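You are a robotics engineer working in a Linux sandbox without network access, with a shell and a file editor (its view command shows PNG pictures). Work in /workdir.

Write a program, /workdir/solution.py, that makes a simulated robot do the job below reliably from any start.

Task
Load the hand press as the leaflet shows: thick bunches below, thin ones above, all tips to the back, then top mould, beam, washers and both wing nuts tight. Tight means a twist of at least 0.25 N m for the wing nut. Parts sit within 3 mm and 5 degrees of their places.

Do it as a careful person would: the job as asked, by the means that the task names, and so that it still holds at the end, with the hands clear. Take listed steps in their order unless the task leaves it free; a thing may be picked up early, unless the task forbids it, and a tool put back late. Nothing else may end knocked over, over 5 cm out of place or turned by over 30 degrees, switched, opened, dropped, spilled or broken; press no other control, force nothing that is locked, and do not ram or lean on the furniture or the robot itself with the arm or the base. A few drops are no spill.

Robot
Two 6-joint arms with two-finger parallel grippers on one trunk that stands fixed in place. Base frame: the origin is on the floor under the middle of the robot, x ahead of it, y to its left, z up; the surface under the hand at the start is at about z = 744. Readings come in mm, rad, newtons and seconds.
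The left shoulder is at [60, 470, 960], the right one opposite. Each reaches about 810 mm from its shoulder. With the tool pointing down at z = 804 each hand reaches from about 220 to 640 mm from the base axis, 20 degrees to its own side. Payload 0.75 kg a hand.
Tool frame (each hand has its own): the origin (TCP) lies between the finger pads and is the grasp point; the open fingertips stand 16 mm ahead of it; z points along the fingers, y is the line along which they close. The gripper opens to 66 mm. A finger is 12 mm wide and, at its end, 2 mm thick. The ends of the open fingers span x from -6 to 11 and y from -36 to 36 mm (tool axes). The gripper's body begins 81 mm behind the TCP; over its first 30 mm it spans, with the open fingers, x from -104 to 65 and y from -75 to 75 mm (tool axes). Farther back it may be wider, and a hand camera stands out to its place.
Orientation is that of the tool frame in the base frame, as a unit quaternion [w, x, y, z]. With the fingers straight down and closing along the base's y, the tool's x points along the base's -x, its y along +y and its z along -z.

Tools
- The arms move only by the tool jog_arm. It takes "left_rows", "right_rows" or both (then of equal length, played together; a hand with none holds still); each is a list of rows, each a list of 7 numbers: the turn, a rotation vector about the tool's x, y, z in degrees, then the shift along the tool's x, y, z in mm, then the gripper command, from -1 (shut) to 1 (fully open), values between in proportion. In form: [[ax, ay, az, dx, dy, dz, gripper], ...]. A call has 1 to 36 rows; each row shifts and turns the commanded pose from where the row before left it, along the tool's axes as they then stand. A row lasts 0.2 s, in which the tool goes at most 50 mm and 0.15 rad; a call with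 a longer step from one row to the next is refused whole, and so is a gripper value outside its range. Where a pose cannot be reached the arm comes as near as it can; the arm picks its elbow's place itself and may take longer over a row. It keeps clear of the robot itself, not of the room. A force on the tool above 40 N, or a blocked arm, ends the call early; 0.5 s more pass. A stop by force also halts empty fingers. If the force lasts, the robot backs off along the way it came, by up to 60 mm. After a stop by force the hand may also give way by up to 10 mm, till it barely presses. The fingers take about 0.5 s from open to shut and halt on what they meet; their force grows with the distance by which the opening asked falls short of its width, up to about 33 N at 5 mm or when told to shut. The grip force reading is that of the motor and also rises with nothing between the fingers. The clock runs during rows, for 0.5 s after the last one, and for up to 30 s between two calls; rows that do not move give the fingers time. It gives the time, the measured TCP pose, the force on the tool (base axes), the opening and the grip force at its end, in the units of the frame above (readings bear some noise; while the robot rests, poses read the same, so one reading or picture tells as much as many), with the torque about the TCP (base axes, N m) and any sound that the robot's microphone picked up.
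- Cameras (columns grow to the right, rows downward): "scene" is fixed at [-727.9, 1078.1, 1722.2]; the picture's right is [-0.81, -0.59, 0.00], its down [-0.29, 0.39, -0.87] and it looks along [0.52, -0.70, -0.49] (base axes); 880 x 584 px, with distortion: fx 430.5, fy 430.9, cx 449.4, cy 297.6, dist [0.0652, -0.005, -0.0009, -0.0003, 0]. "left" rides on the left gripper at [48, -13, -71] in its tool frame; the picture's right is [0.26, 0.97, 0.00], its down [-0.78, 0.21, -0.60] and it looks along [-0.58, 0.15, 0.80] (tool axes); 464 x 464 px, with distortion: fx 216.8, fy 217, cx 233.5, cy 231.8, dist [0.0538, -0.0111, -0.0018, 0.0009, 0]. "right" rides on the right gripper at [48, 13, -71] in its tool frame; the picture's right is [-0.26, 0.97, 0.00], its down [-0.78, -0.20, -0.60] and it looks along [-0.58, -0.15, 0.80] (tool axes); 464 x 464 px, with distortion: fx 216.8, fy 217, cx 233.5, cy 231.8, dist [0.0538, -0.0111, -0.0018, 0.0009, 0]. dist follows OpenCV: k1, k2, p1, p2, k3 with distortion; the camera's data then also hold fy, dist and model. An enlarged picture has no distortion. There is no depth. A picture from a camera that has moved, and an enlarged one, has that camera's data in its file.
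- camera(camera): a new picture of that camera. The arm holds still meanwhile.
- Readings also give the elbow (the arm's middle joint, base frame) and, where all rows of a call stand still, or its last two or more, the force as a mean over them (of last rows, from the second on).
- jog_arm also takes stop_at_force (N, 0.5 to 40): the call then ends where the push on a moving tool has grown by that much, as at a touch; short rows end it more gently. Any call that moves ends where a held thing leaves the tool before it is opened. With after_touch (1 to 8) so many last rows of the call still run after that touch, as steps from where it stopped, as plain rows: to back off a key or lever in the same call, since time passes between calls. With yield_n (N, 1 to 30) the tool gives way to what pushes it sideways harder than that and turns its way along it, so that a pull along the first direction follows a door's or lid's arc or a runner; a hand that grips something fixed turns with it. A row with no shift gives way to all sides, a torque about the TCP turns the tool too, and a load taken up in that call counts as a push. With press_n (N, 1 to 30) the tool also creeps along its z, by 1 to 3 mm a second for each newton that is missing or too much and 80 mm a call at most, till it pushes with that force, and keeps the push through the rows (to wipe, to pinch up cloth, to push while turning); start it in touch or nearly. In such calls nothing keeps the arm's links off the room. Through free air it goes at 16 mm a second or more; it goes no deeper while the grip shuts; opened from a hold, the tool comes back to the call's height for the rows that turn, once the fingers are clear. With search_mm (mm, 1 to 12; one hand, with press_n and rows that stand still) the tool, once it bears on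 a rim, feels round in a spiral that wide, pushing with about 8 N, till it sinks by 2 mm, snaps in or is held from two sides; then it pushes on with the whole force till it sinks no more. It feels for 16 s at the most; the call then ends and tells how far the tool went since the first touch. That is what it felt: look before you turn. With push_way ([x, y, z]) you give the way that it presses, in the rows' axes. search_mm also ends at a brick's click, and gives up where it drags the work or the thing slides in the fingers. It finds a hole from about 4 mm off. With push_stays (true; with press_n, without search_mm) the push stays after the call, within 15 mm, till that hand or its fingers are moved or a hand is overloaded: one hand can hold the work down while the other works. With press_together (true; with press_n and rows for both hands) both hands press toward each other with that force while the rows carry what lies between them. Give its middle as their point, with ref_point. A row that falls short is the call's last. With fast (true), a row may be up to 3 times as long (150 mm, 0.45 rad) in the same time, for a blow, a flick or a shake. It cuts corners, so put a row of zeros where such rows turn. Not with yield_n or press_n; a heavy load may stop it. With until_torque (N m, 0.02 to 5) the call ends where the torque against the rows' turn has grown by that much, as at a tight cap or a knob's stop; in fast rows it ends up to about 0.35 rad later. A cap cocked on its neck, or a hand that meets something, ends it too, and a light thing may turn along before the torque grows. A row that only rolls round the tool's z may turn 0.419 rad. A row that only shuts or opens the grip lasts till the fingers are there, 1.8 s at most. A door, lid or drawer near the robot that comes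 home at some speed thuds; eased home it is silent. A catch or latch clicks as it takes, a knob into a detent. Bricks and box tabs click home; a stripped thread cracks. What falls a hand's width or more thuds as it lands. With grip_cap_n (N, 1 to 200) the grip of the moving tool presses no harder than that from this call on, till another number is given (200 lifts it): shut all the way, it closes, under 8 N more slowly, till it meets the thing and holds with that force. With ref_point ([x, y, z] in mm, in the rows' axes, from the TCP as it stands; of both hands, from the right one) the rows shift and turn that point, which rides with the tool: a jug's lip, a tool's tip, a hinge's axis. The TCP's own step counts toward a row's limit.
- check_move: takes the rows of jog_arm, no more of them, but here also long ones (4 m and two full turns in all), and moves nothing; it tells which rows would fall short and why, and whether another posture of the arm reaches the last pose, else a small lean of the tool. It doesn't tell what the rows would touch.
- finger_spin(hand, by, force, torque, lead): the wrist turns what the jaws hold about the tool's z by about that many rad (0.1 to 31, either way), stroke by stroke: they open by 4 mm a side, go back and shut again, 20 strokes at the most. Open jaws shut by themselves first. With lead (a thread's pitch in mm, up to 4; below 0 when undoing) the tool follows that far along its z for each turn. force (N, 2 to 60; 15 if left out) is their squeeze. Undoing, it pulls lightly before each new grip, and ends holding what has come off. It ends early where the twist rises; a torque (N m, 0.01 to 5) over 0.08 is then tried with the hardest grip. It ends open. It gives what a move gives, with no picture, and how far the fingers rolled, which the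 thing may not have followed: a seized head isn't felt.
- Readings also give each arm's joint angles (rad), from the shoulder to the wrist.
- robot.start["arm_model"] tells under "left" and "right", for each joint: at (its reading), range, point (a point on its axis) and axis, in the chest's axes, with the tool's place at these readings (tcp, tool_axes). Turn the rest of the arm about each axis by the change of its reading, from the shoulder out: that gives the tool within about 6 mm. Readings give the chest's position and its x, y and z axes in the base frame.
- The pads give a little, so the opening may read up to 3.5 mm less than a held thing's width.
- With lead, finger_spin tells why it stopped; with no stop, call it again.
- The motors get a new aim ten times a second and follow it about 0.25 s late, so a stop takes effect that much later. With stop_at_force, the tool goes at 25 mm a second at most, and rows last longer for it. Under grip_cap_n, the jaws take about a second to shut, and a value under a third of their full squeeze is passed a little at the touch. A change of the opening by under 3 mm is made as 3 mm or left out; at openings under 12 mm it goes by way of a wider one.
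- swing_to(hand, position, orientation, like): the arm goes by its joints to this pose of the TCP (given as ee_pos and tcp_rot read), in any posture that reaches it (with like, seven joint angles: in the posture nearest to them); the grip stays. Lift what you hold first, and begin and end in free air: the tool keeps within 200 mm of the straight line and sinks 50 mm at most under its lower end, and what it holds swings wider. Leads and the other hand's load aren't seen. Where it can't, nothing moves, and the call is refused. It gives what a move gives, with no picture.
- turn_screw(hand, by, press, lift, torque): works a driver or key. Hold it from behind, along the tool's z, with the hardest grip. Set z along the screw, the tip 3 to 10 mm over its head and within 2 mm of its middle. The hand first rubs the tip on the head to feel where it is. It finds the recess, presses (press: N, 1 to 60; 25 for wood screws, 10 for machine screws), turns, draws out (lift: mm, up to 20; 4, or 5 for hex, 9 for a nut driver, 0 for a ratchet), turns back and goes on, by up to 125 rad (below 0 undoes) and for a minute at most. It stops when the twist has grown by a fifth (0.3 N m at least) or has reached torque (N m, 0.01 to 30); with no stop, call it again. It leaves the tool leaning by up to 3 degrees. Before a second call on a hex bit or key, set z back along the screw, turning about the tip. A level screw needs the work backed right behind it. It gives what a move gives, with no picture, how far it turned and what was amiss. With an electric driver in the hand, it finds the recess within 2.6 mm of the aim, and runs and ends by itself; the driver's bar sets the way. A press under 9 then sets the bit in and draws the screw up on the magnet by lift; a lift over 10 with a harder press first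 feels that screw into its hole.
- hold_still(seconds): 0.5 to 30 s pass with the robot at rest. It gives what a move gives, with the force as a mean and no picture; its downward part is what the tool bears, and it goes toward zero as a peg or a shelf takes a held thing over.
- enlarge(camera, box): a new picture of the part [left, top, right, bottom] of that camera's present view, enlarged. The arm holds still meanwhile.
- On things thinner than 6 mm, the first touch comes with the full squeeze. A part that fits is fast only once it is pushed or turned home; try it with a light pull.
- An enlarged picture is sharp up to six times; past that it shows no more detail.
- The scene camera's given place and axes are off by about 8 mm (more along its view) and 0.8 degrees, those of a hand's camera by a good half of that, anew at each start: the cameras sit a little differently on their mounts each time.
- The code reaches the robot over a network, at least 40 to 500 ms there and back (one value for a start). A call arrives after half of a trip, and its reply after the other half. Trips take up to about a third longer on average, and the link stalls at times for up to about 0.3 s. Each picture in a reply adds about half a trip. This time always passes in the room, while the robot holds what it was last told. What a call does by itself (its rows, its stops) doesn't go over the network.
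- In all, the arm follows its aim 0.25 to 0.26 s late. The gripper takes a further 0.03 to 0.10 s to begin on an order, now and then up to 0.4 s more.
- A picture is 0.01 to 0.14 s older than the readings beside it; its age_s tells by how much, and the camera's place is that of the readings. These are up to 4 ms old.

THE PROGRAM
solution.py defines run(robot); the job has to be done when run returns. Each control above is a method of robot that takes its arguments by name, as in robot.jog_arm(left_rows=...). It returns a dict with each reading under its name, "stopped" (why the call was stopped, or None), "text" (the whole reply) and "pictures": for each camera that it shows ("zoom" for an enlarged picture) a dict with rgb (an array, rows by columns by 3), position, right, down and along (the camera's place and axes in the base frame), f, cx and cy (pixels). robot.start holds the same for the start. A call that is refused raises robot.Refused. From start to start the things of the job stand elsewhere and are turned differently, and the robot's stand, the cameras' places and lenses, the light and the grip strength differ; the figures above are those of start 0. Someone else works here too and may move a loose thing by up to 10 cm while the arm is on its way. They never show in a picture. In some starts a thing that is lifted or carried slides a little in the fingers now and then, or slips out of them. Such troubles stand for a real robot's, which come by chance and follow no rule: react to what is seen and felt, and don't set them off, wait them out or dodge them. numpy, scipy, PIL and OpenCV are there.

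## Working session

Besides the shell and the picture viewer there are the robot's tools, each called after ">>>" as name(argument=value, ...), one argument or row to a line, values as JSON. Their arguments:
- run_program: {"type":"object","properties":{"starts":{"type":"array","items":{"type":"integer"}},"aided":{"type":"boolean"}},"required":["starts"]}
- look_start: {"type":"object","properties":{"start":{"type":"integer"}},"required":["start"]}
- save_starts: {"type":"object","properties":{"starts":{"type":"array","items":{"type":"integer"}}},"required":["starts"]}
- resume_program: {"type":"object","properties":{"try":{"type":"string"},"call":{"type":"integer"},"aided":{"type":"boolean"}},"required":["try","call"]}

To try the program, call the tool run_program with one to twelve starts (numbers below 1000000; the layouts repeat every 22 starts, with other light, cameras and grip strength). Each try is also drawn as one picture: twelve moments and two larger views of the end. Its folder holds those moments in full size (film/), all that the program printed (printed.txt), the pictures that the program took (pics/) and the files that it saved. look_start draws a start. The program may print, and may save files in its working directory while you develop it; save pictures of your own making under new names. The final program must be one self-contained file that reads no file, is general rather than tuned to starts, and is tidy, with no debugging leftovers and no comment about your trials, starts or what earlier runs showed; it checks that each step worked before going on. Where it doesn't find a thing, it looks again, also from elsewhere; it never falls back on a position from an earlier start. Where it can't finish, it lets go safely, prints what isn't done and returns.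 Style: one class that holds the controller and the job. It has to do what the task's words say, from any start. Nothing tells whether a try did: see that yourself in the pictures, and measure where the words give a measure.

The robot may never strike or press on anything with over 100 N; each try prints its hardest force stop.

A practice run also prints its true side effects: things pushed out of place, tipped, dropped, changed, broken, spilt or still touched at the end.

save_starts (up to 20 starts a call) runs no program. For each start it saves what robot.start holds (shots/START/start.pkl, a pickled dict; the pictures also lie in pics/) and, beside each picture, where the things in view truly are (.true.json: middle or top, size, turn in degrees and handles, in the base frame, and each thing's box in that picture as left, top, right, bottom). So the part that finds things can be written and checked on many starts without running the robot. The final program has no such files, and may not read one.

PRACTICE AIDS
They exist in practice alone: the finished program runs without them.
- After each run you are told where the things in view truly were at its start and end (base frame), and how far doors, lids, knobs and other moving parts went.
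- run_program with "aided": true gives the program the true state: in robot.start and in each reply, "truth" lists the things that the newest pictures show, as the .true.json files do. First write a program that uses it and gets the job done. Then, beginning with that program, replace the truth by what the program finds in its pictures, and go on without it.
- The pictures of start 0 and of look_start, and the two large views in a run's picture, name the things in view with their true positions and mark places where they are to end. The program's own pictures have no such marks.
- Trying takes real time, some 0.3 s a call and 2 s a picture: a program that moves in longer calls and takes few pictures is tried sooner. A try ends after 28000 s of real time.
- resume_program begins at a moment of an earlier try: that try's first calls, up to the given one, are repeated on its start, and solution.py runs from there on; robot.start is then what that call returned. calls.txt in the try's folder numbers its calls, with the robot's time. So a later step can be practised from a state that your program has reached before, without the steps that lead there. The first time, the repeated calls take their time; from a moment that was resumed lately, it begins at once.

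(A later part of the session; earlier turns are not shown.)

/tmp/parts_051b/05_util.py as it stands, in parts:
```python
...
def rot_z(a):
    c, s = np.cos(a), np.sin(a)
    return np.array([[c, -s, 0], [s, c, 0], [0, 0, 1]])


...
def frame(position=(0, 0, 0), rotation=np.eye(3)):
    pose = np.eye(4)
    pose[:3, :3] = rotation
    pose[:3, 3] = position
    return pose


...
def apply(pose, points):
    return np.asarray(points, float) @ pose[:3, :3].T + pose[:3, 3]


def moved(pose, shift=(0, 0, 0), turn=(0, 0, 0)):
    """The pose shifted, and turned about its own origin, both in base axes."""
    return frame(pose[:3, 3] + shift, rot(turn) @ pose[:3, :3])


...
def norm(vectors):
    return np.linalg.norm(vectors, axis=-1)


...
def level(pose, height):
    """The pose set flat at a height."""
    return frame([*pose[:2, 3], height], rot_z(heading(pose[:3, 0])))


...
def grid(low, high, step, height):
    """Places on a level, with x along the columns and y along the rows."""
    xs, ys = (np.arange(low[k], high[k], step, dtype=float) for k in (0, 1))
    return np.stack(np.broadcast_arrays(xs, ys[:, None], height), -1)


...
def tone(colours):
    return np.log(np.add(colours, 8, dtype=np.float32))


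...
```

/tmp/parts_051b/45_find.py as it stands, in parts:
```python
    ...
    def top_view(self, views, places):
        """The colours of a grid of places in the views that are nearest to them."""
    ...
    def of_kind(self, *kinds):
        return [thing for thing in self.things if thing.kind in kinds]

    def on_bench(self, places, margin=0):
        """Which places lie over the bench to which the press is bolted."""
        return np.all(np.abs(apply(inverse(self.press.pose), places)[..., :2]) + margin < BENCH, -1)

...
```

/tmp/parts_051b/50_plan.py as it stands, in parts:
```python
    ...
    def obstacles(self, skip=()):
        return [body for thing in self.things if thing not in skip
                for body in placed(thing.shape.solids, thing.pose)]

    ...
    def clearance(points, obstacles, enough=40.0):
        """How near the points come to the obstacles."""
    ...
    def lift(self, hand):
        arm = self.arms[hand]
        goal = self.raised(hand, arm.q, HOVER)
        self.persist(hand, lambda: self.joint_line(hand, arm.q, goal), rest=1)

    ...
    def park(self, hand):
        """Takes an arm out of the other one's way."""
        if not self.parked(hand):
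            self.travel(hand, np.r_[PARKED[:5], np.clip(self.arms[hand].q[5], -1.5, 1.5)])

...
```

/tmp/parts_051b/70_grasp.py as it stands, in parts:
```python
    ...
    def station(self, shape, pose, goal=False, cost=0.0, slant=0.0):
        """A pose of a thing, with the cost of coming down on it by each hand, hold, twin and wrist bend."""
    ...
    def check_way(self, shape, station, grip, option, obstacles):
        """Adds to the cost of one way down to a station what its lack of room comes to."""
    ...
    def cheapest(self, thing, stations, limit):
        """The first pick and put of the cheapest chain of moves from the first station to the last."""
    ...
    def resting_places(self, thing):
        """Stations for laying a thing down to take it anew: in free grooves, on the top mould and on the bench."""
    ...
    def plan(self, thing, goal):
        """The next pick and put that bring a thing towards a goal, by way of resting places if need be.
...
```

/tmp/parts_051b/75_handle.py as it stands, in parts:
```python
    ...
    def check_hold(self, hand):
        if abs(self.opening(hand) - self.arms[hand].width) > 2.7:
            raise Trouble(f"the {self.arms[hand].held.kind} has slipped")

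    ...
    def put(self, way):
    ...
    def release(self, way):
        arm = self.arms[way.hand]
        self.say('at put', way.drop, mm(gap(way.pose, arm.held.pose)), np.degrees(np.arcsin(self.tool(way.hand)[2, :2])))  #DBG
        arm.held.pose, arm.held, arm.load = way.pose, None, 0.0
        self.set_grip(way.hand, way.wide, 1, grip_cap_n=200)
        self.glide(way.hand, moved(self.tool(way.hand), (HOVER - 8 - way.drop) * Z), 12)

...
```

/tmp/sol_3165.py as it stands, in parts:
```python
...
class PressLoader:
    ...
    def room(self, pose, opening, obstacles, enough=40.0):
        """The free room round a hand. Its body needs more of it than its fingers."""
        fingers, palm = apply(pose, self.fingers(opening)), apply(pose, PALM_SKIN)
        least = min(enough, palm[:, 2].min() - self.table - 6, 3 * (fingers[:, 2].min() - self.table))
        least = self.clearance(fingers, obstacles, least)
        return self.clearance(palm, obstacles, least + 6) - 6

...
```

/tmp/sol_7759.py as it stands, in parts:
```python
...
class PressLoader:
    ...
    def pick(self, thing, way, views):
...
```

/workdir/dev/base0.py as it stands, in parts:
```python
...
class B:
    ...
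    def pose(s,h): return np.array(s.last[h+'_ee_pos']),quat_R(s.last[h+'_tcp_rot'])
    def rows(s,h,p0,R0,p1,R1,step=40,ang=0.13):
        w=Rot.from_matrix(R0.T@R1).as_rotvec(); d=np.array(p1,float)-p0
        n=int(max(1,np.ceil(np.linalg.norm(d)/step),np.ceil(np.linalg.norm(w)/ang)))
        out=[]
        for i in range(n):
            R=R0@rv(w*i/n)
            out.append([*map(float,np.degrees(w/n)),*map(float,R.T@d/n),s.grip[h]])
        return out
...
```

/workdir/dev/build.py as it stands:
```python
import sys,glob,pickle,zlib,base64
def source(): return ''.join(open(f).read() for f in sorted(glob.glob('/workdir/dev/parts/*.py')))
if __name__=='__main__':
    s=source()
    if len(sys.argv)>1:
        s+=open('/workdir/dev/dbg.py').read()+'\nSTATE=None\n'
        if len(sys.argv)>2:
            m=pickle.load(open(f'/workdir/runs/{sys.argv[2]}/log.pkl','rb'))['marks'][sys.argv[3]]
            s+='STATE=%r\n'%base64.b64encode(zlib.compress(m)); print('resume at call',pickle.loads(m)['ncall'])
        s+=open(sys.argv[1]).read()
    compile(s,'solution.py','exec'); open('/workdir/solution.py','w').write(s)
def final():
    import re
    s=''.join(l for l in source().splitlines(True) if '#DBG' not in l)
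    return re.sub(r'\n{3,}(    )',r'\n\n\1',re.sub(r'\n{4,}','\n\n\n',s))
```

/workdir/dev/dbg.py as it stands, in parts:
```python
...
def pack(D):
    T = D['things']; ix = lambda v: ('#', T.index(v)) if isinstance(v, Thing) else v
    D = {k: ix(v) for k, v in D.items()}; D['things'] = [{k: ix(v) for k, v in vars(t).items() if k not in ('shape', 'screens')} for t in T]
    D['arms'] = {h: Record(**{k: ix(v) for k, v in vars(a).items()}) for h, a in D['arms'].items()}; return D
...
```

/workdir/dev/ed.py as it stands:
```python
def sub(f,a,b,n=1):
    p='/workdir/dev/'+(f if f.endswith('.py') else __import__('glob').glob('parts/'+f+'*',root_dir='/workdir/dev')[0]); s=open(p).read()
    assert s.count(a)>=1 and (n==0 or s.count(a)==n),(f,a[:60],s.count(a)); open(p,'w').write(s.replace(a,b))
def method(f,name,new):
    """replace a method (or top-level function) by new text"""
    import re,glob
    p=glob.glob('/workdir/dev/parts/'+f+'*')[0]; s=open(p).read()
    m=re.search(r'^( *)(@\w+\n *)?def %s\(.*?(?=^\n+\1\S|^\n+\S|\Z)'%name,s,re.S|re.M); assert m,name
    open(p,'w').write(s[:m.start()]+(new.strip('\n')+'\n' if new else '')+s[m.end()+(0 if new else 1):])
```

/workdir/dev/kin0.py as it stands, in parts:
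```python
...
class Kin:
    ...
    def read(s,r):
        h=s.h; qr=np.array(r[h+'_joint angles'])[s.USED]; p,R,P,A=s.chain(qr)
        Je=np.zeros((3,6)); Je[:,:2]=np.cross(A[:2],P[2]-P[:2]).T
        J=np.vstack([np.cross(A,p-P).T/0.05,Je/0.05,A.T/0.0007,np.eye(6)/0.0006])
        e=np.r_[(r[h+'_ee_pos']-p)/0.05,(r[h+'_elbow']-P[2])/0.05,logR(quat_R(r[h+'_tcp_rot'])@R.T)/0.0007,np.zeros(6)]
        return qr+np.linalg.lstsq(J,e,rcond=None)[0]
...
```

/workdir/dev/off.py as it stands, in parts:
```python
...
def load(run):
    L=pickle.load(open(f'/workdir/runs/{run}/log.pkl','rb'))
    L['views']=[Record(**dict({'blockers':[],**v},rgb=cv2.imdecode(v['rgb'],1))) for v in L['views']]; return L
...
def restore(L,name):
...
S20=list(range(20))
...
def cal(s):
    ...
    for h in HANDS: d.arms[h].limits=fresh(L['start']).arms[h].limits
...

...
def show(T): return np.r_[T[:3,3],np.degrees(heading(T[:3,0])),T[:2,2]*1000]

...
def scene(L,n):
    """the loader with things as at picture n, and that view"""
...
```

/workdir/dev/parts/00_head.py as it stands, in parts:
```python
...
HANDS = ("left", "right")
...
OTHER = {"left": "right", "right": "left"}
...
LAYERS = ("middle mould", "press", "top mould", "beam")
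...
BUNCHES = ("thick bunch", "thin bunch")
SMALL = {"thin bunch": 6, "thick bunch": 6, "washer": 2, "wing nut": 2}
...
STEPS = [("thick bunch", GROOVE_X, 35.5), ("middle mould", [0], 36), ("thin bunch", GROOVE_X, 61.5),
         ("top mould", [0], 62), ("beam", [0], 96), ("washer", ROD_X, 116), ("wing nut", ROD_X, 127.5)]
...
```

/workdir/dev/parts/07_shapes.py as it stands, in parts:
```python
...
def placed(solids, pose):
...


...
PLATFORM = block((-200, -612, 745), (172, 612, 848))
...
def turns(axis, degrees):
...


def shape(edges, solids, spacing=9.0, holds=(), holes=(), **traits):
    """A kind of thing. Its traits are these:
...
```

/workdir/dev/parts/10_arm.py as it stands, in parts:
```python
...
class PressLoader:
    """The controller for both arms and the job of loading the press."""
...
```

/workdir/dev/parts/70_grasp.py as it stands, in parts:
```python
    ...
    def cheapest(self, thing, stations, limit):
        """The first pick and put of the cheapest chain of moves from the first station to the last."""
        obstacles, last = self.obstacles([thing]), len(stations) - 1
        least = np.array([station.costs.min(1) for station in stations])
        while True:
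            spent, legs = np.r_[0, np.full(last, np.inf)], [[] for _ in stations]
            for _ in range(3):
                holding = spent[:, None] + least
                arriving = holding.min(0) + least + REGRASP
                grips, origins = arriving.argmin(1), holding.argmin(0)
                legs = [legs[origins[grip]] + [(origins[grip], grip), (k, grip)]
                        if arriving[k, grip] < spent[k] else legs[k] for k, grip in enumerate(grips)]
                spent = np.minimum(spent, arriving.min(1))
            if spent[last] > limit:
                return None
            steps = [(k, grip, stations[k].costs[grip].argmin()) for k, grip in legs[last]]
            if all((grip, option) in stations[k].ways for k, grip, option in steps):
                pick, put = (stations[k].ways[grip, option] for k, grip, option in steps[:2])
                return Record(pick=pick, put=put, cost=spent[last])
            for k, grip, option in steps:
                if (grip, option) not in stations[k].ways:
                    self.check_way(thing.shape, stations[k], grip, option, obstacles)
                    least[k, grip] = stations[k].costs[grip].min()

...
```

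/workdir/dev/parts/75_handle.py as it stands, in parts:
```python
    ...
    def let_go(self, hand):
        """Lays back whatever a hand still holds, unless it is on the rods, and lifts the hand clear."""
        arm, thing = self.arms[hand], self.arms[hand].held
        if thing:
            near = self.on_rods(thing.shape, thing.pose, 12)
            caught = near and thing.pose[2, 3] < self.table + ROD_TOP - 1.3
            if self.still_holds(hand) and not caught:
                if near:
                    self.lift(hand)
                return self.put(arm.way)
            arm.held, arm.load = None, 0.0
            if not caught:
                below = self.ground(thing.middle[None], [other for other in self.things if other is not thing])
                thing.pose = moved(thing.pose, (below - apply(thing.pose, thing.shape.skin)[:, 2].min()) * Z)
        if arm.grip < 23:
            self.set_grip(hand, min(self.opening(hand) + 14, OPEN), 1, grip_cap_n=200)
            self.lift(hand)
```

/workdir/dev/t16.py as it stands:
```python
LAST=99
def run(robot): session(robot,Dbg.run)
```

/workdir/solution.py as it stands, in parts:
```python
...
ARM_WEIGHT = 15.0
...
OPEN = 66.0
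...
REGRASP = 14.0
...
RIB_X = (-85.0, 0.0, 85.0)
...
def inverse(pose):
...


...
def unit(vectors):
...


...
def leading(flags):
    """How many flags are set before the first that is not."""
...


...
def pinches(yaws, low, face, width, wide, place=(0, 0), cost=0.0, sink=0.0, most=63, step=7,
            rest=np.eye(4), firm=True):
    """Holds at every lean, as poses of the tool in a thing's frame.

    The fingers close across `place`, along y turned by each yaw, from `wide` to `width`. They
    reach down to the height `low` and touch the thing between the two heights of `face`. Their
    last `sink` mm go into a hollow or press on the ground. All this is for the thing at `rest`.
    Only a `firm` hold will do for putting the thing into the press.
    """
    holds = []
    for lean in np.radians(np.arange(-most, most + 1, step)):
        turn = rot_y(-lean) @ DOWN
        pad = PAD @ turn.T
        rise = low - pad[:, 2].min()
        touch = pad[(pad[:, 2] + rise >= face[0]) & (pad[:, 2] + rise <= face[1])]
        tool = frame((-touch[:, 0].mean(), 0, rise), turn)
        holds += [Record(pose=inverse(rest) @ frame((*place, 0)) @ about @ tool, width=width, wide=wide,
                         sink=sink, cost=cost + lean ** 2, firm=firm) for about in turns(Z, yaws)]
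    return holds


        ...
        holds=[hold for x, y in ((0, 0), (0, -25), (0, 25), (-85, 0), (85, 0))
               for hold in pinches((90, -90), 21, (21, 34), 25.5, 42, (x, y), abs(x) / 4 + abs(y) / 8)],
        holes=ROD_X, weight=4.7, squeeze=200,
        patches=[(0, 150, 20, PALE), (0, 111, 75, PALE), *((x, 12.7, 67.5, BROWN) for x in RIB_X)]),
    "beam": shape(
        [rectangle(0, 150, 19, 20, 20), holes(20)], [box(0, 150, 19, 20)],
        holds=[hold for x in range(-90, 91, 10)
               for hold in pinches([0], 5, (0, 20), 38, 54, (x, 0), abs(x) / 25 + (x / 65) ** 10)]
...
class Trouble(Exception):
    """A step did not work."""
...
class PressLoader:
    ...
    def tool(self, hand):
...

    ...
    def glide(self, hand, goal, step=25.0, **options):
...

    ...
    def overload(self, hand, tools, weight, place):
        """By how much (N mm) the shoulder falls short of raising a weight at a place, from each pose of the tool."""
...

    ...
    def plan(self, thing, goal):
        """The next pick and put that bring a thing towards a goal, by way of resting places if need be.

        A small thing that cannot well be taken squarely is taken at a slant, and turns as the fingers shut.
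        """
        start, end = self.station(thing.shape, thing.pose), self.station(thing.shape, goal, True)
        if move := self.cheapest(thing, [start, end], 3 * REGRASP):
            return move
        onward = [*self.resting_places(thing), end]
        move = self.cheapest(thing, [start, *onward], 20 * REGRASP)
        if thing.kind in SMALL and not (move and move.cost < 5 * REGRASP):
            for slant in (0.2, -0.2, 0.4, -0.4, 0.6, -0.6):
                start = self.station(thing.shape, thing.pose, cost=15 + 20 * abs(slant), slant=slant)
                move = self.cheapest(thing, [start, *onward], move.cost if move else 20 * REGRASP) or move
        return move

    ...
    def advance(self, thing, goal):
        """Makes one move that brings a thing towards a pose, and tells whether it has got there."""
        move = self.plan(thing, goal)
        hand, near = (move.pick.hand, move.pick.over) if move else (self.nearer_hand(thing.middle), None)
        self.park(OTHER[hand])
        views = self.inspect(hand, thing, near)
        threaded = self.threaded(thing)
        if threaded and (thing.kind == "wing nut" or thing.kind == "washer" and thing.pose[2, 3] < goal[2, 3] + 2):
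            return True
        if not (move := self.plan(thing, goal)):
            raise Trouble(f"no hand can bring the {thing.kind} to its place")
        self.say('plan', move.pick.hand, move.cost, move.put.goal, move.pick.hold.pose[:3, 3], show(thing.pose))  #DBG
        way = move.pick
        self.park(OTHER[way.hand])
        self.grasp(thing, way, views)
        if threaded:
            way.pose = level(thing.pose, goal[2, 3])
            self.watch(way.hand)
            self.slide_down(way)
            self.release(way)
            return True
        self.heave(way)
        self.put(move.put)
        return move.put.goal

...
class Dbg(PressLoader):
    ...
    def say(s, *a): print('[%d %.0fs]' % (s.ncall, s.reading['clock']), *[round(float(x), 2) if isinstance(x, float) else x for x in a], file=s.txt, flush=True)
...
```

```bash
cd /workdir/dev && cat > /tmp/e.py <<'EOF'
import sys; sys.path.insert(0,'/workdir/dev')
from ed import *
sub('75',"""                    self.lift(hand)
                return self.put(arm.way)""","""                    self.lift(hand)
                self.park(OTHER[hand])
                return self.put(arm.way)""")
EOF
python3 /tmp/e.py; grep -n -A14 "def settle" parts/10_arm.py; cat > z3.py <<'EOF'
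from off import *
from multiprocessing import Pool
cv2.setNumThreads(1)
def one(s):
    d,V,L=cal(s); rng=np.random.default_rng(s); out=[]
    for kind,xs,z in STEPS:
        for x,th in zip(xs,d.of_kind(kind)):
            goal=d.press.pose@frame((x,0,z)); p0=th.pose; others=[o for o in d.things if o is not th]; obs=d.obstacles([th]); n=0
            far=min(norm((d.arms[h].shoulder-th.middle)[:2]) for h in HANDS)
            for k in range(200):
                a=rng.uniform(0,7); p=moved(p0,rot_z(a)@X*rng.uniform(50,100),Z*rng.uniform(-.5,.5)); p=level(p,d.table+(th.shape.spot[0] if kind in BUNCHES else 0))
                pts=apply(p,th.shape.skin)
                if d.clearance(pts+Z,obs+[placed([PLATFORM],frame(-30*Z))[0]])<3 or not d.on_bench(pts).all(): continue
                n+=1; th.pose=p; r=min(norm((d.arms[h].shoulder-th.middle)[:2]) for h in HANDS)
                if kind in SMALL and 300<r<600 and d.clearance(pts,obs)>25: ok=1
                else: m=d.plan(th,goal); ok=m.cost if m else 0
                out.append((s,d.things.index(th),kind,p,r,ok))
                if n>=(6 if kind in LAYERS else 2): break
            th.pose=goal; th.done=True
    return out
with Pool(2) as p: R=sum(p.map(one,S20,1),[])
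pickle.dump(R,open('/tmp/z3.pkl','wb'))
for kind,_,_ in STEPS:
    A=[r for r in R if r[2]==kind]; print(kind,len(A),[(r[0],int(r[4])) for r in A if not r[5]])
EOF
time ./py z3.py
```

```text
248:    def settle(self, hand, goal, across=1.0, height=1.5, tries=5):
249-        """Brings the tool to a pose and corrects it till it is that near."""
250-        held = self.arms[hand].held
251-        span = 0.7 * held.shape.size if held else 40
252-        for tried in range(tries + 1):
253-            miss = gap(self.tool(hand), goal)
254-            if tried > 1 and norm(miss[:3]) > 13:
255-                raise Trouble("the hand is held up")
256-            if tried == tries or max(norm(miss[:2]), norm(miss[3:]) * span) < across and abs(miss[2]) < height:
257-                return
258-            self.glide(hand, goal, 12, rest=1)
259-
260-    def bear(self, hand, wrenches):
261-        """Leans on what the tool touches with each force (N) and torque (N mm) in turn, a row each."""
262-        q = self.arms[hand].q
thick bunch 193 [(0, 763), (11, 760), (11, 748), (15, 791), (15, 754), (16, 761)]
middle mould 78 []
thin bunch 179 []
top mould 120 [(5, 717), (5, 742), (17, 773), (17, 774)]
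beam 120 []
washer 80 []
wing nut 80 []
real	3m39.572s
user	6m29.288s
sys	0m1.206s
```

```bash
cd /workdir/dev && grep -n -A14 "def heave" parts/75_handle.py | head -3; cat > /tmp/e.py <<'EOF'
import sys; sys.path.insert(0,'/workdir/dev')
from ed import *
sub('10','''            if tried > 1 and norm(miss[:3]) > 13:
                raise Trouble("the hand is held up")
            if tried == tries or max(norm(miss[:2]), norm(miss[3:]) * span) < across and abs(miss[2]) < height:
                return
''','''            if tried == tries or max(norm(miss[:2]), norm(miss[3:]) * span) < across and abs(miss[2]) < height:
                return
            if tried > 1 and norm(miss[:3]) > 13:
                raise Trouble("the hand is held up")
''')
sub('07',"rest=np.eye(4), firm=True):","rest=np.eye(4), firm=True, lifts=True):")
sub('07',"Only a `firm` hold will do for putting the thing into the press.","Only a `firm` hold will do for putting the thing into the press; one that never `lifts` is for towing.")
sub('07',"cost=cost + lean ** 2, firm=firm) for about","cost=cost + lean ** 2, firm=firm, lifts=lifts) for about")
sub('07',"""25.5, 42, (x, y), abs(x) / 4 + abs(y) / 8)],
""","""25.5, 42, (x, y), abs(x) / 4 + abs(y) / 8)]
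        + [hold for place in product(RIB_X, (-55, 55))
           for hold in pinches((90, -90), 21, (21, 34), 25.5, 42, place, 150, firm=False, lifts=False)]
        + [hold for x in (-135, 135)
           for hold in pinches((0, 180), 5, (5, 18), 40, 56, (x, 0), 150, firm=False, lifts=False)],
""")
method('75','heave','''
    def tow(self, hand, most):
        """Draws a grasped thing over the table towards the shoulder, by at most that much, as far as there is room."""
        thing = self.arms[hand].held
        inward, obstacles = unit((self.arms[hand].shoulder - thing.middle) * (1, 1, 0)), self.obstacles([thing])
        steps = leading(self.clearance(apply(thing.pose, thing.shape.skin) + length * inward, obstacles) > 5
                        for length in np.arange(4, most + 4, 4))
        goal = moved(self.tool(hand), 4 * steps * inward)
        if steps:
            self.say('tow', 4 * steps) #DBG
            self.glide(hand, moved(goal, 3 * Z), 4, free=False)
        return goal

    def heave(self, way):
        """Lifts a thing that has just been grasped. What is too heavy at that reach is first drawn nearer."""
        hand, thing = way.hand, self.arms[way.hand].held
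        excess = self.overload(hand, self.tool(hand), thing.shape.weight, thing.middle)
        self.glide(hand, moved(self.tow(hand, excess / (ARM_WEIGHT + thing.shape.weight)), way.rise * Z), 8)
        self.check_hold(hand)
''')
sub('90',"""        self.heave(way)
""","""        if not way.hold.lifts:
            way.pose = self.tow(way.hand, 100) @ self.arms[way.hand].hold
            self.release(way)
            return False
        self.heave(way)
""")
EOF
python3 /tmp/e.py; diff /tmp/parts_051b/75_handle.py parts/75_handle.py | grep DBG; cat > z4.py <<'EOF'
from off import *
from multiprocessing import Pool
cv2.setNumThreads(1)
R=[r for r in pickle.load(open('/tmp/z3.pkl','rb')) if r[2]=='top mould' and (not r[5] or r[5]>90)]
def one(r):
    d,V,L=cal(r[0])
    for kind,xs,z in STEPS[:3]:
        for x,th in zip(xs,d.of_kind(kind)): th.pose=d.press.pose@frame((x,0,z)); th.done=True
    th=d.top; th.pose=r[3]; t0=time.time(); o='%d r%d was %d:'%(r[0],r[4],r[5])
    for k in range(3):
        m=d.plan(th,d.press.pose@frame((0,0,62)))
        o+=' %d %s'%(m.cost,m.pick.hold.pose[:2,3].round()) if m else ' XXX'
        if not m or m.pick.hold.lifts: break
        inward=unit((d.arms[m.pick.hand].shoulder-th.middle)*(1,1,0)); obs=d.obstacles([th])
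        n=leading(d.clearance(apply(th.pose,th.shape.skin)+l*inward,obs)>5 for l in np.arange(4,104,4)); th.pose=moved(th.pose,4*n*inward); o+=' tow%d'%(4*n)
    print(o,'%.0fs'%(time.time()-t0))
with Pool(2) as p: p.map(one,R,1)
EOF
./py z4.py; python3 build.py t16.py 052_start54 13; sed -i 's/^LAST=99/LAST=14/' ../solution.py
```

```text
129:    def heave(self, way):
130-        """Lifts a thing that has just been grasped. What is too heavy at that reach is first drawn nearer."""
131-        hand, thing, tool = way.hand, self.arms[way.hand].held, self.tool(way.hand)
>             self.say('tow', 4 * steps) #DBG
0 r622 was 93: 93 [85. -6.] 0s
1 r638 was 91: 91 [-0. 25.] 0s
2 r704 was 209: 209 [85.  7.] 0s
2 r666 was 132: 132 [85.  7.] 0s
3 r650 was 109: 109 [-0. 26.] 0s
3 r629 was 105: 105 [0. 7.] 0s
3 r639 was 105: 105 [ 0. -0.] 0s
5 r753 was 173: 173 [85. -0.] 0s
8 r724 was 195: 195 [ 0. 30.] 0s
8 r741 was 212: 212 [ 0. 25.] 0s
8 r722 was 205: 205 [85. -4.] 0s
8 r758 was 247: 247 [-0. 26.] 0s
12 r733 was 126: 126 [  0. -21.] 0s
14 r610 was 120: 120 [-85.   3.] 0s
17 r773 was 0: XXX 0s
17 r774 was 0: XXX 0s
18 r653 was 141: 141 [ 0. -4.] 0s
18 r615 was 137: 137 [-0.  0.] 0s
18 r643 was 140: 140 [ 0. -4.] 0s
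0 r631 was 105: 105 [85.  7.] 0s
2 r702 was 168: 168 [85.  6.] 0s
2 r676 was 143: 143 [85.  7.] 0s
2 r699 was 130: 130 [85. -1.] 0s
3 r623 was 101: 101 [0. 7.] 0s
3 r585 was 96: 96 [0. 5.] 0s
3 r628 was 103: 103 [-0.  0.] 0s
5 r717 was 0: XXX 0s
5 r742 was 0: XXX 0s
8 r744 was 226: 226 [85. -4.] 0s
8 r721 was 204: 204 [85. -4.] 0s
10 r658 was 95: 95 [-85.   0.] 0s
14 r584 was 90: 90 [-85.  -4.] 0s
14 r609 was 119: 119 [0. 5.] 0s
17 r742 was 145: 145 [85.  0.] 0s
18 r661 was 145: 145 [ 0. 21.] 0s
18 r605 was 136: 136 [ 0. -0.] 0s
18 r588 was 136: 136 [0. 7.] 0s
19 r652 was 124: 124 [85. -6.] 0s
resume at call 468
```

```bash
cd /workdir/dev && cat > z5.py <<'EOF'
from off import *
R=[r for r in pickle.load(open('/tmp/z3.pkl','rb')) if r[2]=='top mould' and (not r[5] or r[5]>170)]
def rep(d,th,o):
    st=d.station(th.shape,th.pose); obs=d.obstacles([th]); H=th.shape.holds
    for lifts in (True,False):
        ix=np.flatnonzero([h.lifts==lifts for h in H]*2)
        while True:
            g,op=np.unravel_index(st.costs[ix].argmin(),st.costs[ix].shape); g=ix[g]
            if (g,op) in st.ways or st.costs[g,op]==np.inf: break
            d.check_way(th.shape,st,g,op,obs)
        o+=' | %.0f %s'%(st.costs[g,op],H[g%len(H)].pose[:2,3].round())
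        if st.costs[g,op]<np.inf: o+=' ov %.0f'%d.overload('left',th.pose@H[g%len(H)].pose,4.7,th.pose[:3,3])
    m=d.cheapest(th,[st,*d.resting_places(th),d.station(th.shape,d.press.pose@frame((0,0,62)),True)],1000)
    print(o,'total',m and round(m.cost))
for r in R:
    d,V,L=cal(r[0])
    for kind,xs,z in STEPS[:3]:
        for x,th in zip(xs,d.of_kind(kind)): th.pose=d.press.pose@frame((x,0,z)); th.done=True
    th=d.top; th.pose=r[3]; rep(d,th,'%d r%d was %d:'%(r[0],r[4],r[5]))
d,v=scene(load('052_start54'),489); rep(d,d.top,'54')
EOF
./py z5.py
```

```text
2 r704 was 209: | 125 [85.  7.] ov 1359 | 151 [135.  -0.] ov -52 total 210
5 r753 was 173: | 93 [85. -0.] ov 1693 | 180 [85. 51.] ov 909 total 173
5 r717 was 0: | inf [-0. -3.] | 153 [136.  -0.] ov -25 total 362
5 r742 was 0: | inf [-0. -3.] | 156 [135.   0.] ov 102 total 366
8 r724 was 195: | 44 [ 0. 21.] ov 1086 | 169 [85. 51.] ov 487 total 196
8 r741 was 212: | 67 [ 0. 21.] ov 1543 | 173 [85. 51.] ov 689 total 213
8 r744 was 226: | 77 [85. -4.] ov 1446 | 174 [85. 51.] ov 718 total 226
8 r722 was 205: | 56 [85. -4.] ov 999 | 163 [85. 51.] ov 341 total 206
8 r721 was 204: | 55 [85. -4.] ov 988 | 161 [85. 51.] ov 281 total 205
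8 r758 was 247: | 103 [-0. 26.] ov 1960 | 205 [-85.  51.] ov 1420 total 248
17 r773 was 0: | inf [-0. -3.] | 195 [ 85. -51.] ov 1307 total 407
17 r774 was 0: | inf [-0. -3.] | 195 [ 85. -51.] ov 1322 total 407
54 | inf [-0. -3.] | 152 [-142.    0.] ov 30 total 366
```

```bash
cd /workdir/dev && cat > /tmp/e.py <<'EOF'
import sys; sys.path.insert(0,'/workdir/dev')
from ed import *
sub('07',", 150, firm=False, lifts=False",", 50, firm=False, lifts=False",2)
sub('70',"20 * REGRASP","25 * REGRASP",2)
EOF
python3 /tmp/e.py; ./py z4.py | grep -E "tow|XXX";  python3 build.py t16.py 052_start54 13; sed -i 's/^LAST=99/LAST=14/' ../solution.py
```

```text
2 r702 was 168: 163 [135.  -0.] tow100 87 [ 0. -1.] 1s
2 r704 was 209: 164 [135.  -0.] tow100 86 [85.  2.] 1s
5 r742 was 0: 165 [135.   0.] tow100 103 [85. -3.] 1s
17 r773 was 0: 206 [ 85. -56.] tow100 35 [  0. -25.] 1s
5 r717 was 0: 162 [136.  -0.] tow84 98 [85. -3.] 1s
17 r774 was 0: 207 [ 85. -56.] tow100 37 [  0. -25.] 1s
resume at call 468
```

>>> resume_program(
  try="052_start54",
  call=468,
)

```text
start 54: the program ran to its end; ended at 1286 s after 86 calls; force stops 0; side effects: none; picture: runs/053_start54/film.png
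truly, at the start (base frame, mm): middle mould middle [356.0, 47.0, 747.0], turned -100.0 degrees; top mould middle [695.0, 395.0, 751.0], turned 2.0 degrees; press beam middle [433.0, 404.0, 744.0], turned -90.0 degrees; thick bunch middle [567.0, -191.0, 752.0], turned 1.0 degrees; thick bunch middle [407.0, -485.0, 744.0], turned -127.0 degrees; thick bunch middle [569.0, -263.0, 752.0], turned -179.0 degrees; thick bunch middle [556.0, -480.0, 744.0], turned -126.0 degrees; thick bunch middle [571.0, -335.0, 752.0], turned 1.0 degrees; thick bunch middle [571.0, -371.0, 752.0], turned -179.0 degrees; thin bunch middle [377.0, -206.0, 750.0], turned 179.0 degrees; thin bunch middle [377.0, -242.0, 750.0], turned -1.0 degrees; thin bunch middle [376.0, -278.0, 750.0], turned -1.0 degrees; thin bunch middle [375.0, -314.0, 750.0], turned 179.0 degrees; thin bunch middle [374.0, -350.0, 750.0], turned -1.0 degrees; thin bunch middle [311.0, -491.0, 742.0], turned -69.0 degrees; press washer middle [320.0, 377.0, 751.0], turned -98.0 degrees
truly, at the end (base frame, mm): middle mould middle [549.0, 30.0, 783.0], turned -93.0 degrees; top mould middle [548.0, 30.0, 813.0], turned -93.0 degrees; press beam middle [433.0, 404.0, 744.0], turned -90.0 degrees; press washer middle [320.0, 377.0, 751.0], turned -98.0 degrees; press washer middle [313.0, 322.0, 751.0], turned -98.0 degrees; wing nut middle [561.0, 263.0, 746.0], turned 135.0 degrees; wing nut middle [357.0, 491.0, 754.0], turned 9.0 degrees; hand press leaflet middle [805.0, 15.0, 866.0], turned -93.0 degrees; thick bunch board middle [569.0, -281.0, 741.0], turned -89.0 degrees; thin bunch board middle [375.0, -296.0, 740.0], turned -91.0 degrees; wing nut board middle [326.0, 416.0, 743.0], turned -98.0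 degrees
                                    ^^^^^^^^^^^^^^^^^^^^^^^^^
SystemError: last
```

```bash
cd /workdir/dev && ./lg 053_start54 "^\[" | grep -v lower | head -26;  python3 build.py t16.py 052_start65 18; sed -i 's/^LAST=99/LAST=19/' ../solution.py
```

```text
[473] inspect top mould 0.96 157 [0.56 0.18 0.06] 0.0
[473] plan left 128.28 False [-85 6.38 36.3] [706.2 386.4 733.3 1.2 1.7 2.6]
[477] hover 0.01 1 [1.16 0.02 -0] [21.15 0.37]
[477] TROUBLE the top mould has moved
[481] inspect top mould 0.11 17 [4.34 -6.7 0.32] 0.0
[485] inspect top mould 1.0 174 [1.89 0.74 0.08] 54.51
[485] plan left 166.24 False [-141.77 0 19.6] [772.5 407.9 733.7 2 2.5 -4.8]
[488] hover 0.94 60 [-2.75 -0.29 -0.21] [27.19 -0.51]
[491] at grasp [-0.18 0.24 -0.51 0 0 -0]
[492] shut 39.6 30.9
[492] tow 100
[493] at put 0 [3.3 0.2 7.7 -6 -10.4 4] [28.5 0.13]
[499] inspect top mould 0.99 168 [2.48 -1.5 0.07] 28.65
[499] plan left 88.47 True [-85 -0.91 39.58] [674.2 415.1 732.8 1.7 3.1 -3.1]
[502] hover 0.94 76 [0.92 0.45 0.11] [-42 0.26]
[504] at grasp [-0.76 0.33 0.16 0 0 0]
[505] shut 25.6 31.0
[505] tow 20
[508] STOPPED stopped in row 3 (left hand): the held thing left the tool
[508] TROUBLE stopped in row 3 (left hand): the held thing left the tool
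[514] inspect top mould 0.43 74 [10.03 -4.8 -1.48] 12.34
[518] inspect top mould 1.0 170 [-0.08 0.12 -0.02] 12.24
[518] plan left 88.13 True [-85 -6.27 33.56] [668.1 413.5 734.2 3 2.3 -0.9]
[521] hover 0.98 58 [-0.2 0 -0.06] [42.18 -0.59]
[526] at grasp [0.83 0.31 1.27 0 0 0]
[527] shut 25.6 31.0
resume at call 828
```

>>> resume_program(
  try="052_start65",
  call=828,
)

```text
start 65: the program ran to its end; ended at 2678 s after 109 calls; force stops 2, the hardest at 40 N; side effects: none; picture: runs/054_start65/film.png
truly, at the start (base frame, mm): middle mould middle [348.0, -42.0, 753.0], turned -94.0 degrees; top mould middle [644.0, 355.0, 757.0], turned 59.0 degrees; press beam middle [429.0, 316.0, 750.0], turned -97.0 degrees; thick bunch middle [511.0, -299.0, 758.0], turned -4.0 degrees; thick bunch middle [596.0, -449.0, 754.0], turned -40.0 degrees; thick bunch middle [506.0, -371.0, 758.0], turned 176.0 degrees; thick bunch middle [564.0, -256.0, 750.0], turned 177.0 degrees; thick bunch middle [521.0, -553.0, 750.0], turned 168.0 degrees; thick bunch middle [361.0, -397.0, 759.0], turned 175.0 degrees; thin bunch middle [331.0, -287.0, 756.0], turned 176.0 degrees; thin bunch middle [329.0, -323.0, 756.0], turned -4.0 degrees; thin bunch middle [327.0, -359.0, 756.0], turned -4.0 degrees; thin bunch middle [421.0, -579.0, 748.0], turned -86.0 degrees; thin bunch middle [268.0, -506.0, 752.0], turned -76.0 degrees; thin bunch middle [228.0, -340.0, 748.0], turned 96.0 degrees; press washer middle [351.0, 322.0, 757.0], turned -93.0 degrees
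truly, at the end (base frame, mm): middle mould middle [536.0, -56.0, 789.0], turned -94.0 degrees; top mould middle [537.0, -55.0, 819.0], turned -94.0 degrees; press beam middle [538.0, -56.0, 846.0], turned -94.0 degrees; press washer middle [545.0, 76.0, 857.0], turned -26.0 degrees; press washer middle [529.0, -185.0, 857.0], turned 14.0 degrees; wing nut middle [546.0, 76.0, 871.0], turned 147.0 degrees; wing nut middle [528.0, -186.0, 871.0], turned -51.0 degrees; thick bunch board middle [505.0, -389.0, 747.0], turned -94.0 degrees; thin bunch board middle [325.0, -377.0, 746.0], turned -94.0 degrees; hand press leaflet middle [763.0, -126.0, 873.0], turned -95.0 degrees; wing nut board middle [354.0, 362.0, 750.0], turned -93.0 degrees; green-banded sampler cigar middle [395.0, 821.0, 757.0], turned 176.0 degrees
                                    ^^^^^^^^^^^^^^^^^^^^^^^^^
SystemError: last
```

```bash
cd /workdir/dev && ./lg 054_start65 "^\[" | grep -vE " tw | nut 0" | head -24; for s in 48 50 52 55 60 61 62 64 66 67; do echo -n "$s: "; N=6 ./tr 052_start$s | cut -c1-420; done
```

```text
[834] plan right 24.99 True [-2.31 0 21.08] [312.9 189.7 741.1 -108.8 1 -5.8]
[838] hover 0.86 74 [-0.02 -0.12 0.05] [-42.18 0.58]
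[840] at grasp [-0.49 0.23 -0.42 0 0 -0]
[841] shut 17.8 31.9
[845] swing 0.9 [-2.6 0.2 13 -3.8 3.9 -2.3] [-22.9, -7.8, -0.5] 17.8
[849] hold 0.86 106 [-0.1 0.4 -0.1 25.5 -2 5.1]
[855] over [0.2 0.3 3.5 -0.8 0.7 -2.8]
[856] lower 127.0 [-0.3 0.2 128.5 13.2 7 -6.1] [22.3, 5.6, 7.7]
[858] hold 0.9 110 [0.8 -0.4 0.1 12.1 18.1 2.7]
[858] tip [0.3 -0.1 -3.1 3.5 -10.1 -16]
[862] swing -1.6 [2.3 1.5 2.3 6.3 -8.4 -3.2] [20.3, 10.6, -10.1] 15.0
[862] at put 0 [2.3 1.5 2.3 6.3 -8.4 -3.2] [-43.53 1.28]
[867] GAUGE 8.5
[873] STOPPED stopped in row 10 (right hand): the held thing left the tool
[874] STOPPED stopped in row 36 (right hand): the held thing left the tool
[878] stroke right 1 lag 9.0 [38 6 34] 348 17.2 17.2 341 7.09 False
[889] stroke right 1 lag 28.0 [38 6 34] 348 18.5 17.8 352 5.62 False
[900] stroke right 1 lag 36.0 [38 6 34] 348 17.8 18.0 360 4.12 False
[911] stroke right 1 lag 36.0 [38 6 34] 348 18.5 18.0 359 2.62 False
[914] GAUGE 2.68
[924] stroke right 1 lag 36.0 [38 6 34] 348 17.5 17.8 360 1.18 False
[934] stroke right 1 lag 4.0 [6 6 6] 136 19.0 17.5 115 0.7 False
[937] GAUGE 0.68
[937] MARK 19
48: [342] middlem after SEAT: the middle mould is not in its place; 
50: [78] thickbu after SEAT: the thick bunch is not in its place; [532] thinbun after SEAT: the thin bunch is not in its place; [587] thinbun after SEAT: the thin bunch is not in its place; [603] thinbun after shut: r5 SLIP; 
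52: [77] thickbu after SEAT: the thick bunch is not in its place; [131] thickbu after SEAT: the thick bunch is not in its place; [212] thickbu after SEAT: the thick bunch is not in its place; [243] thickbu after SEAT: the thick bunch is not in its place; [298] thickbu after SEAT: the thick bunch is not in its place; [325] thickbu after SEAT: the thick bunch is not in its place; 
55: [380] thinbun after SEAT: the thin bunch is not in its place; [838] wingnut after hold: the wing nut has turned in the fingers; 
60: [181] thickbu after shut: the fingers missed the thick bunch; [292] thinbun after SEAT: the thin bunch is not in its place; [454] thinbun after SEAT: the thin bunch is not in its place; 
61: [430] thinbun after SEAT: the thin bunch is not in its place; [535] thinbun after SEAT: the thin bunch is not in its place; 
62: [218] thickbu after shut: r5 SLIP; [477] thinbun after SEAT: the thin bunch is not in its place; [492] thinbun after shut: the fingers missed the thin bunch; [684] topmoul after at: the top mould does not get to its place; [691] topmoul after hover: the top mould has moved; [1131] wingnut after swing: the wing nut has slipped; 
64: [417] thinbun after SEAT: the thin bunch is not in its place; 
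66: [92] thickbu after shut: r8 SLIP; [552] thinbun after shut: the fingers missed the thin bunch; [569] thinbun after shut: the fingers missed the thin bunch; 
67: [211] thickbu after shut: r10 SLIP; [304] middlem after shut: r7 SLIP; [722] washer1 after shut: r5 SLIP; 
```

```bash
cd /workdir/dev && cat > z6.py <<'EOF'
from off import *
import zlib,base64
L=load('052_start65')
d=restore(L,'18'); V={v.n:v for v in L['views']}; E={e['n']:e for e in L['log']}
nut=[t for t in d.of_kind('wing nut') if not t.done][0]; k=d.things.index(nut)
nut.pose=V[838].things[k][1]
m=d.plan(nut,d.press.pose@frame((131,0,127.5))); print(m.cost,m.pick.hand,m.pick.hold.pose[:3,3])
for h in HANDS: d.arms[h].q=E[860]['q'][h]; d.arms[h].command=E[860]['cmd'][h]
d.reading=E[860]['r']; a=d.arms['right']; nut.pose=V[862].things[k][1]
a.way=m.pick; a.held=nut; a.hold=inverse(d.tool('right'))@nut.pose; a.grip=0; a.load=.3; a.width=17.8; nut.matt=False; d.arms['left'].grip=OPEN; d.ncall=862
s=build.source()+open('dbg.py').read()+'\nSTATE=%r\n'%base64.b64encode(zlib.compress(pickle.dumps(pack(vars(d)))))+open('t16.py').read().replace('99','19')
open('/workdir/solution.py','w').write(s)
EOF
./py z6.py; W=110 ./lg 052_start52 "SEAT thick|MARK [1-6]$|\] hold|inspect thick" | head -36;  W=110 ./lr 052_start62 590 700 | grep -E "plan|TROUB|tow|MARK"
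```

```text
24.97822074621978 right [-2.31  0.   21.08]
[38] inspect thick bunch 0.78 108 [-0.73 1.07 -1.22] 53.55
[55] inspect thick bunch 0.99 119 [0.84 -0.22 0.36] 45.04
[68] hold 0.7 66 [-2.1 -0.2 -0.8 2.1 5.7 -1.5]
[77] SEAT thick bunch 0.61 48 3.72 [-0.3 2.3 0.8 -43.4 -8.5 10.7]
[84] inspect thick bunch 0.85 69 [-2.75 0.02 0.06] 46.3
[97] hold 0.21 24 [0.1 -0.1 0.7 -2 7.7 -3.1]
[104] SEAT thick bunch 0.92 46 -0.07 [-0.5 -0.8 -0.2 1.7 -5.1 -0.6]
[104] MARK 1
[110] inspect thick bunch 0.82 114 [1.19 -0.38 -0.34] 51.72
[124] hold 0.71 75 [-0.7 0.8 -0.4 -5.6 9.6 -4.4]
[131] SEAT thick bunch 0.82 67 9.25 [-0.9 -0.2 3.4 -87.9 14.8 -35]
[139] inspect thick bunch 0.68 80 [0.84 -0.24 0.46] 41.7
[151] hold 0.42 38 [1.3 0.2 0 -4.9 7.3 -6.8]
[158] SEAT thick bunch 0.92 47 0.23 [-0.4 -0.1 -0.2 5.6 15.5 -1.7]
[158] MARK 2
[164] inspect thick bunch 0.85 117 [0.52 0.31 0.31] 47.43
[178] hold 0.71 79 [-0.5 0.4 0.5 -0.3 -2.7 -6.7]
[187] SEAT thick bunch 0.9 61 0.86 [-0.4 0.2 0.5 5.7 12.6 2.3]
[187] MARK 3
[194] inspect thick bunch 0.81 113 [-0.24 -0.31 0.64] 53.46
[205] hold 0.79 29 [1.4 0.3 -1.9 -6.4 -14.9 -2.1]
[212] SEAT thick bunch 0.82 64 5.09 [-0.7 -0.1 3.9 18.4 -13.4 7.4]
[218] inspect thick bunch 0.72 75 [1.75 -0.25 -1.39] 45.05
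[233] hold 0.24 23 [0.7 -0.6 0.7 0.2 46.8 5.6]
[243] SEAT thick bunch 0.33 26 11.57 [-1.1 2.7 4.6 -106.7 -5.9 -22.9]
[251] inspect thick bunch 0.69 72 [-8.94 0.53 -0.49] 44.09
[262] hold 0.35 38 [1 0 -0.4 -5.8 -14.4 -14.8]
[271] SEAT thick bunch 0.93 50 0.28 [-0.6 -0.6 0.1 1.5 14.8 -0.3]
[271] MARK 4
[278] inspect thick bunch 0.86 119 [0.93 0.14 0.45] 48.67
[291] hold 0.79 54 [-0.6 -0.2 -0.3 3.4 2.4 0.6]
[298] SEAT thick bunch 0.83 50 4.1 [0 -0.6 2.9 -17.5 -4.1 -0.2]
[305] inspect thick bunch 0.81 89 [1.03 -0.33 -2.01] 31.48
[318] hold 0.69 72 [-3.9 0.6 -2.2 -8.4 18.2 2]
[325] SEAT thick bunch 0.69 59 5.0 [-0.4 0.6 1.5 54.5 -2.5 -6.1]
[333] inspect thick bunch 0.71 81 [1.27 -0.44 0.92] 33.74
[603] plan right 122.36 False [0 4.17 37] [394.2 -9.9 736 88.3 -0.3 -0]
[624] plan right 121.37 False [0 -4.17 37] [393.1 -9.7 736 87.8 -0.3 0.2]
[648] plan right 116.08 False [0 -4.17 37] [391.1 -11.6 736 88 0.2 0.7]
[670] plan right 113.93 False [0 -4.17 37] [389.4 -11.7 736 88.4 0.1 -0.4]
[684] TROUBLE the top mould does not get to its place
[687] plan right 121.91 False [0 -4.17 37] [387.4 -11.9 736 88.4 0 -0.2]
[691] TROUBLE the top mould has moved
[698] plan left 73.77 True [0 -21.28 37.17] [443.3 -24.9 735.5 -92.2 -0.4 -1.7]
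```

>>> resume_program(
  try="052_start65",
  call=862,
)

```text
start 65: the program ran to its end; ended at 2778 s after 115 calls; force stops 0; side effects: none; picture: runs/055_start65/film.png
truly, at the start (base frame, mm): middle mould middle [348.0, -42.0, 753.0], turned -94.0 degrees; top mould middle [644.0, 355.0, 757.0], turned 59.0 degrees; press beam middle [429.0, 316.0, 750.0], turned -97.0 degrees; thick bunch middle [511.0, -299.0, 758.0], turned -4.0 degrees; thick bunch middle [596.0, -449.0, 754.0], turned -40.0 degrees; thick bunch middle [506.0, -371.0, 758.0], turned 176.0 degrees; thick bunch middle [564.0, -256.0, 750.0], turned 177.0 degrees; thick bunch middle [521.0, -553.0, 750.0], turned 168.0 degrees; thick bunch middle [361.0, -397.0, 759.0], turned 175.0 degrees; thin bunch middle [331.0, -287.0, 756.0], turned 176.0 degrees; thin bunch middle [329.0, -323.0, 756.0], turned -4.0 degrees; thin bunch middle [327.0, -359.0, 756.0], turned -4.0 degrees; thin bunch middle [421.0, -579.0, 748.0], turned -86.0 degrees; thin bunch middle [268.0, -506.0, 752.0], turned -76.0 degrees; thin bunch middle [228.0, -340.0, 748.0], turned 96.0 degrees; press washer middle [351.0, 322.0, 757.0], turned -93.0 degrees
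truly, at the end (base frame, mm): middle mould middle [536.0, -56.0, 789.0], turned -94.0 degrees; top mould middle [537.0, -55.0, 819.0], turned -94.0 degrees; press beam middle [538.0, -56.0, 846.0], turned -94.0 degrees; press washer middle [545.0, 76.0, 857.0], turned -26.0 degrees; press washer middle [529.0, -186.0, 857.0], turned 13.0 degrees; wing nut middle [546.0, 76.0, 871.0], turned 147.0 degrees; wing nut middle [528.0, -186.0, 871.0], turned -41.0 degrees; thick bunch board middle [505.0, -389.0, 747.0], turned -94.0 degrees; thin bunch board middle [325.0, -377.0, 746.0], turned -94.0 degrees; hand press leaflet middle [763.0, -126.0, 873.0], turned -95.0 degrees; wing nut board middle [354.0, 362.0, 750.0], turned -93.0 degrees; green-banded sampler cigar middle [395.0, 821.0, 757.0], turned 176.0 degrees
                                    ^^^^^^^^^^^^^^^^^^^^^^^^^
SystemError: last
```

```bash
cd /workdir/dev && W=120 ./lr 052_start62 560 625 | grep -vE "inspect"; cat > z7.py <<'EOF'
from off import *
import inspect as I, textwrap
L=load('052_start62')
src=textwrap.dedent(I.getsource(PressLoader.cheapest)).replace("return Record(pick=pick,","return Record(all=[(k,stations[k].ways[g,o],stations[k].costs[g,o],g,o) for k,g,o in steps],stations=stations,pick=pick,")
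exec(src); PressLoader.cheapest=cheapest
for n in (624,648):
    d,v=scene(L,min(v.n for v in L['views'] if v.n>n)); print(show(d.top.pose),show(d.press.pose))
    m=d.plan(d.top,d.press.pose@frame((0,0,62)))
    for k,w,c,g,o in m.all: print('  ',k,w.hand,show(w.pose)[[0,1,3]],w.hold.pose[:2,3],'%.1f'%c,'start: %.1f'%m.stations[0].costs[g,o],w.over)
EOF
./py z7.py
```

```text
[560] hover 0.92 33 [0.15 -0.02 -0.55] [-48.79 -1.06]
[562] at grasp [0.41 -0.5 0.46 0 0 0]
[563] shut 15.6 6.7
[568] hold 0.76 65 [0.3 1.4 -0.8 -11.6 11.2 11]
[575] at put 8 [-1.7 -0.2 6.4 -4.3 -42 0.3] [-51.19 8.91]
[579] SEAT thin bunch 1.07 49 0.1 [0.3 -1.4 -0.4 7.4 -2.3 2.9]
[579] MARK 13
[583] plan left 148.17 False [-85 -1.32 39.52] [647.8 471.6 736 93.8 -0.6 -2.4]
[586] hover 0.95 54 [-0.16 -0.63 -0.04] [-20.32 0.28]
[588] at grasp [-0.41 -0.19 -0.09 0 -0.01 0]
[589] shut 25.7 29.6
[597] at put 0 [0.5 -0.9 3.8 -3.7 0.6 -3.8] [-21.03 0.21]
[603] plan right 122.36 False [0 4.17 37] [394.2 -9.9 736 88.3 -0.3 -0]
[607] hover 0.93 84 [1.61 0.16 -0.09] [-0.03 -0.47]
[611] at grasp [0.02 0.47 0.21 0 -0.01 0]
[612] shut 25.7 30.8
[619] at put 0 [1.5 0.2 2.8 -0.8 -3.1 -5.4] [-0.18 -0.04]
[624] plan right 121.37 False [0 -4.17 37] [393.1 -9.7 736 87.8 -0.3 0.2]
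[393.1   -9.67 735.97  87.81  -0.28   0.23] [616.82  34.18 735.92 -91.6    0.     0.  ]
   0 right [393.1   -9.67  87.81] [ 0.   -4.17] 16.9 start: 16.9 [0.93 0.96 0.87 0.02 1.3  0.99]
   1 right [393.1   -9.67 -91.6 ] [ 0.   -4.17] 14.5 start: 16.9 [ 0.95  0.93  0.91  0.02  1.28 -2.15]
   1 left [393.1   -9.67 -91.6 ] [  0.   -24.71] 6.8 start: inf [ 1.27  0.84  1.41 -1.21  0.97  2.07]
   7 left [616.82  34.18 -91.6 ] [  0.   -24.71] 55.2 start: inf [ 0.85  0.9   0.89  2.21 -0.84 -1.81]
[391.11 -11.58 735.96  88.02   0.22   0.68] [616.82  34.18 735.92 -91.6    0.     0.  ]
   0 right [391.11 -11.58  88.02] [ 0.   -4.17] 14.0 start: 14.0 [0.94 0.94 0.89 0.02 1.29 0.99]
   1 right [391.11 -11.58 -91.6 ] [ 0.   -4.17] 12.0 start: 14.0 [ 0.95  0.92  0.94  0.02  1.27 -2.15]
   1 left [391.11 -11.58 -91.6 ] [  0.   -24.71] 7.0 start: inf [ 1.27  0.84  1.41 -1.2   0.97  2.07]
   7 left [616.82  34.18 -91.6 ] [  0.   -24.71] 55.2 start: inf [ 0.85  0.9   0.89  2.21 -0.84 -1.81]
```

```bash
cd /workdir/dev && cat > z8.py <<'EOF'
from off import *
L=load('052_start62'); rows=[]
for n in (583,603,624):
    d,v=scene(L,n); d2,_=scene(L,min(v.n for v in L['views'] if v.n>n)); p=d2.top.pose
    tv=d.top_view([v],apply(p,grid((-160,-90),(160,90),0.75,18)))[::-1,:,::-1]
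    im=np.zeros((720,480,3),np.uint8); im[:480]=cv2.resize(v.rgb[...,::-1],(480,480)); im[480:,:tv.shape[1]]=np.clip(tv,0,255); rows.append(im)
    for q in p@turns(Z,(0,180)):
        sh=tone(d.top_view([v],apply(q,grid((24,-65),(62,-40),1,18)))); print(n,show(q)[3],sh[13:].mean(),sh[:9].mean())
cv2.imwrite('/tmp/a.png',np.hstack(rows))
EOF
./py z8.py
```

```text
583 93.77836863444547 5.3767414 5.136068
583 -86.22163136555454 5.38911 5.4113317
603 88.28939087587425 5.4173703 5.0546975
603 -91.71060912412577 5.3907323 5.1511593
624 87.8141932215141 5.3359876 4.8298974
624 -92.18580677848591 5.317619 5.330202
```

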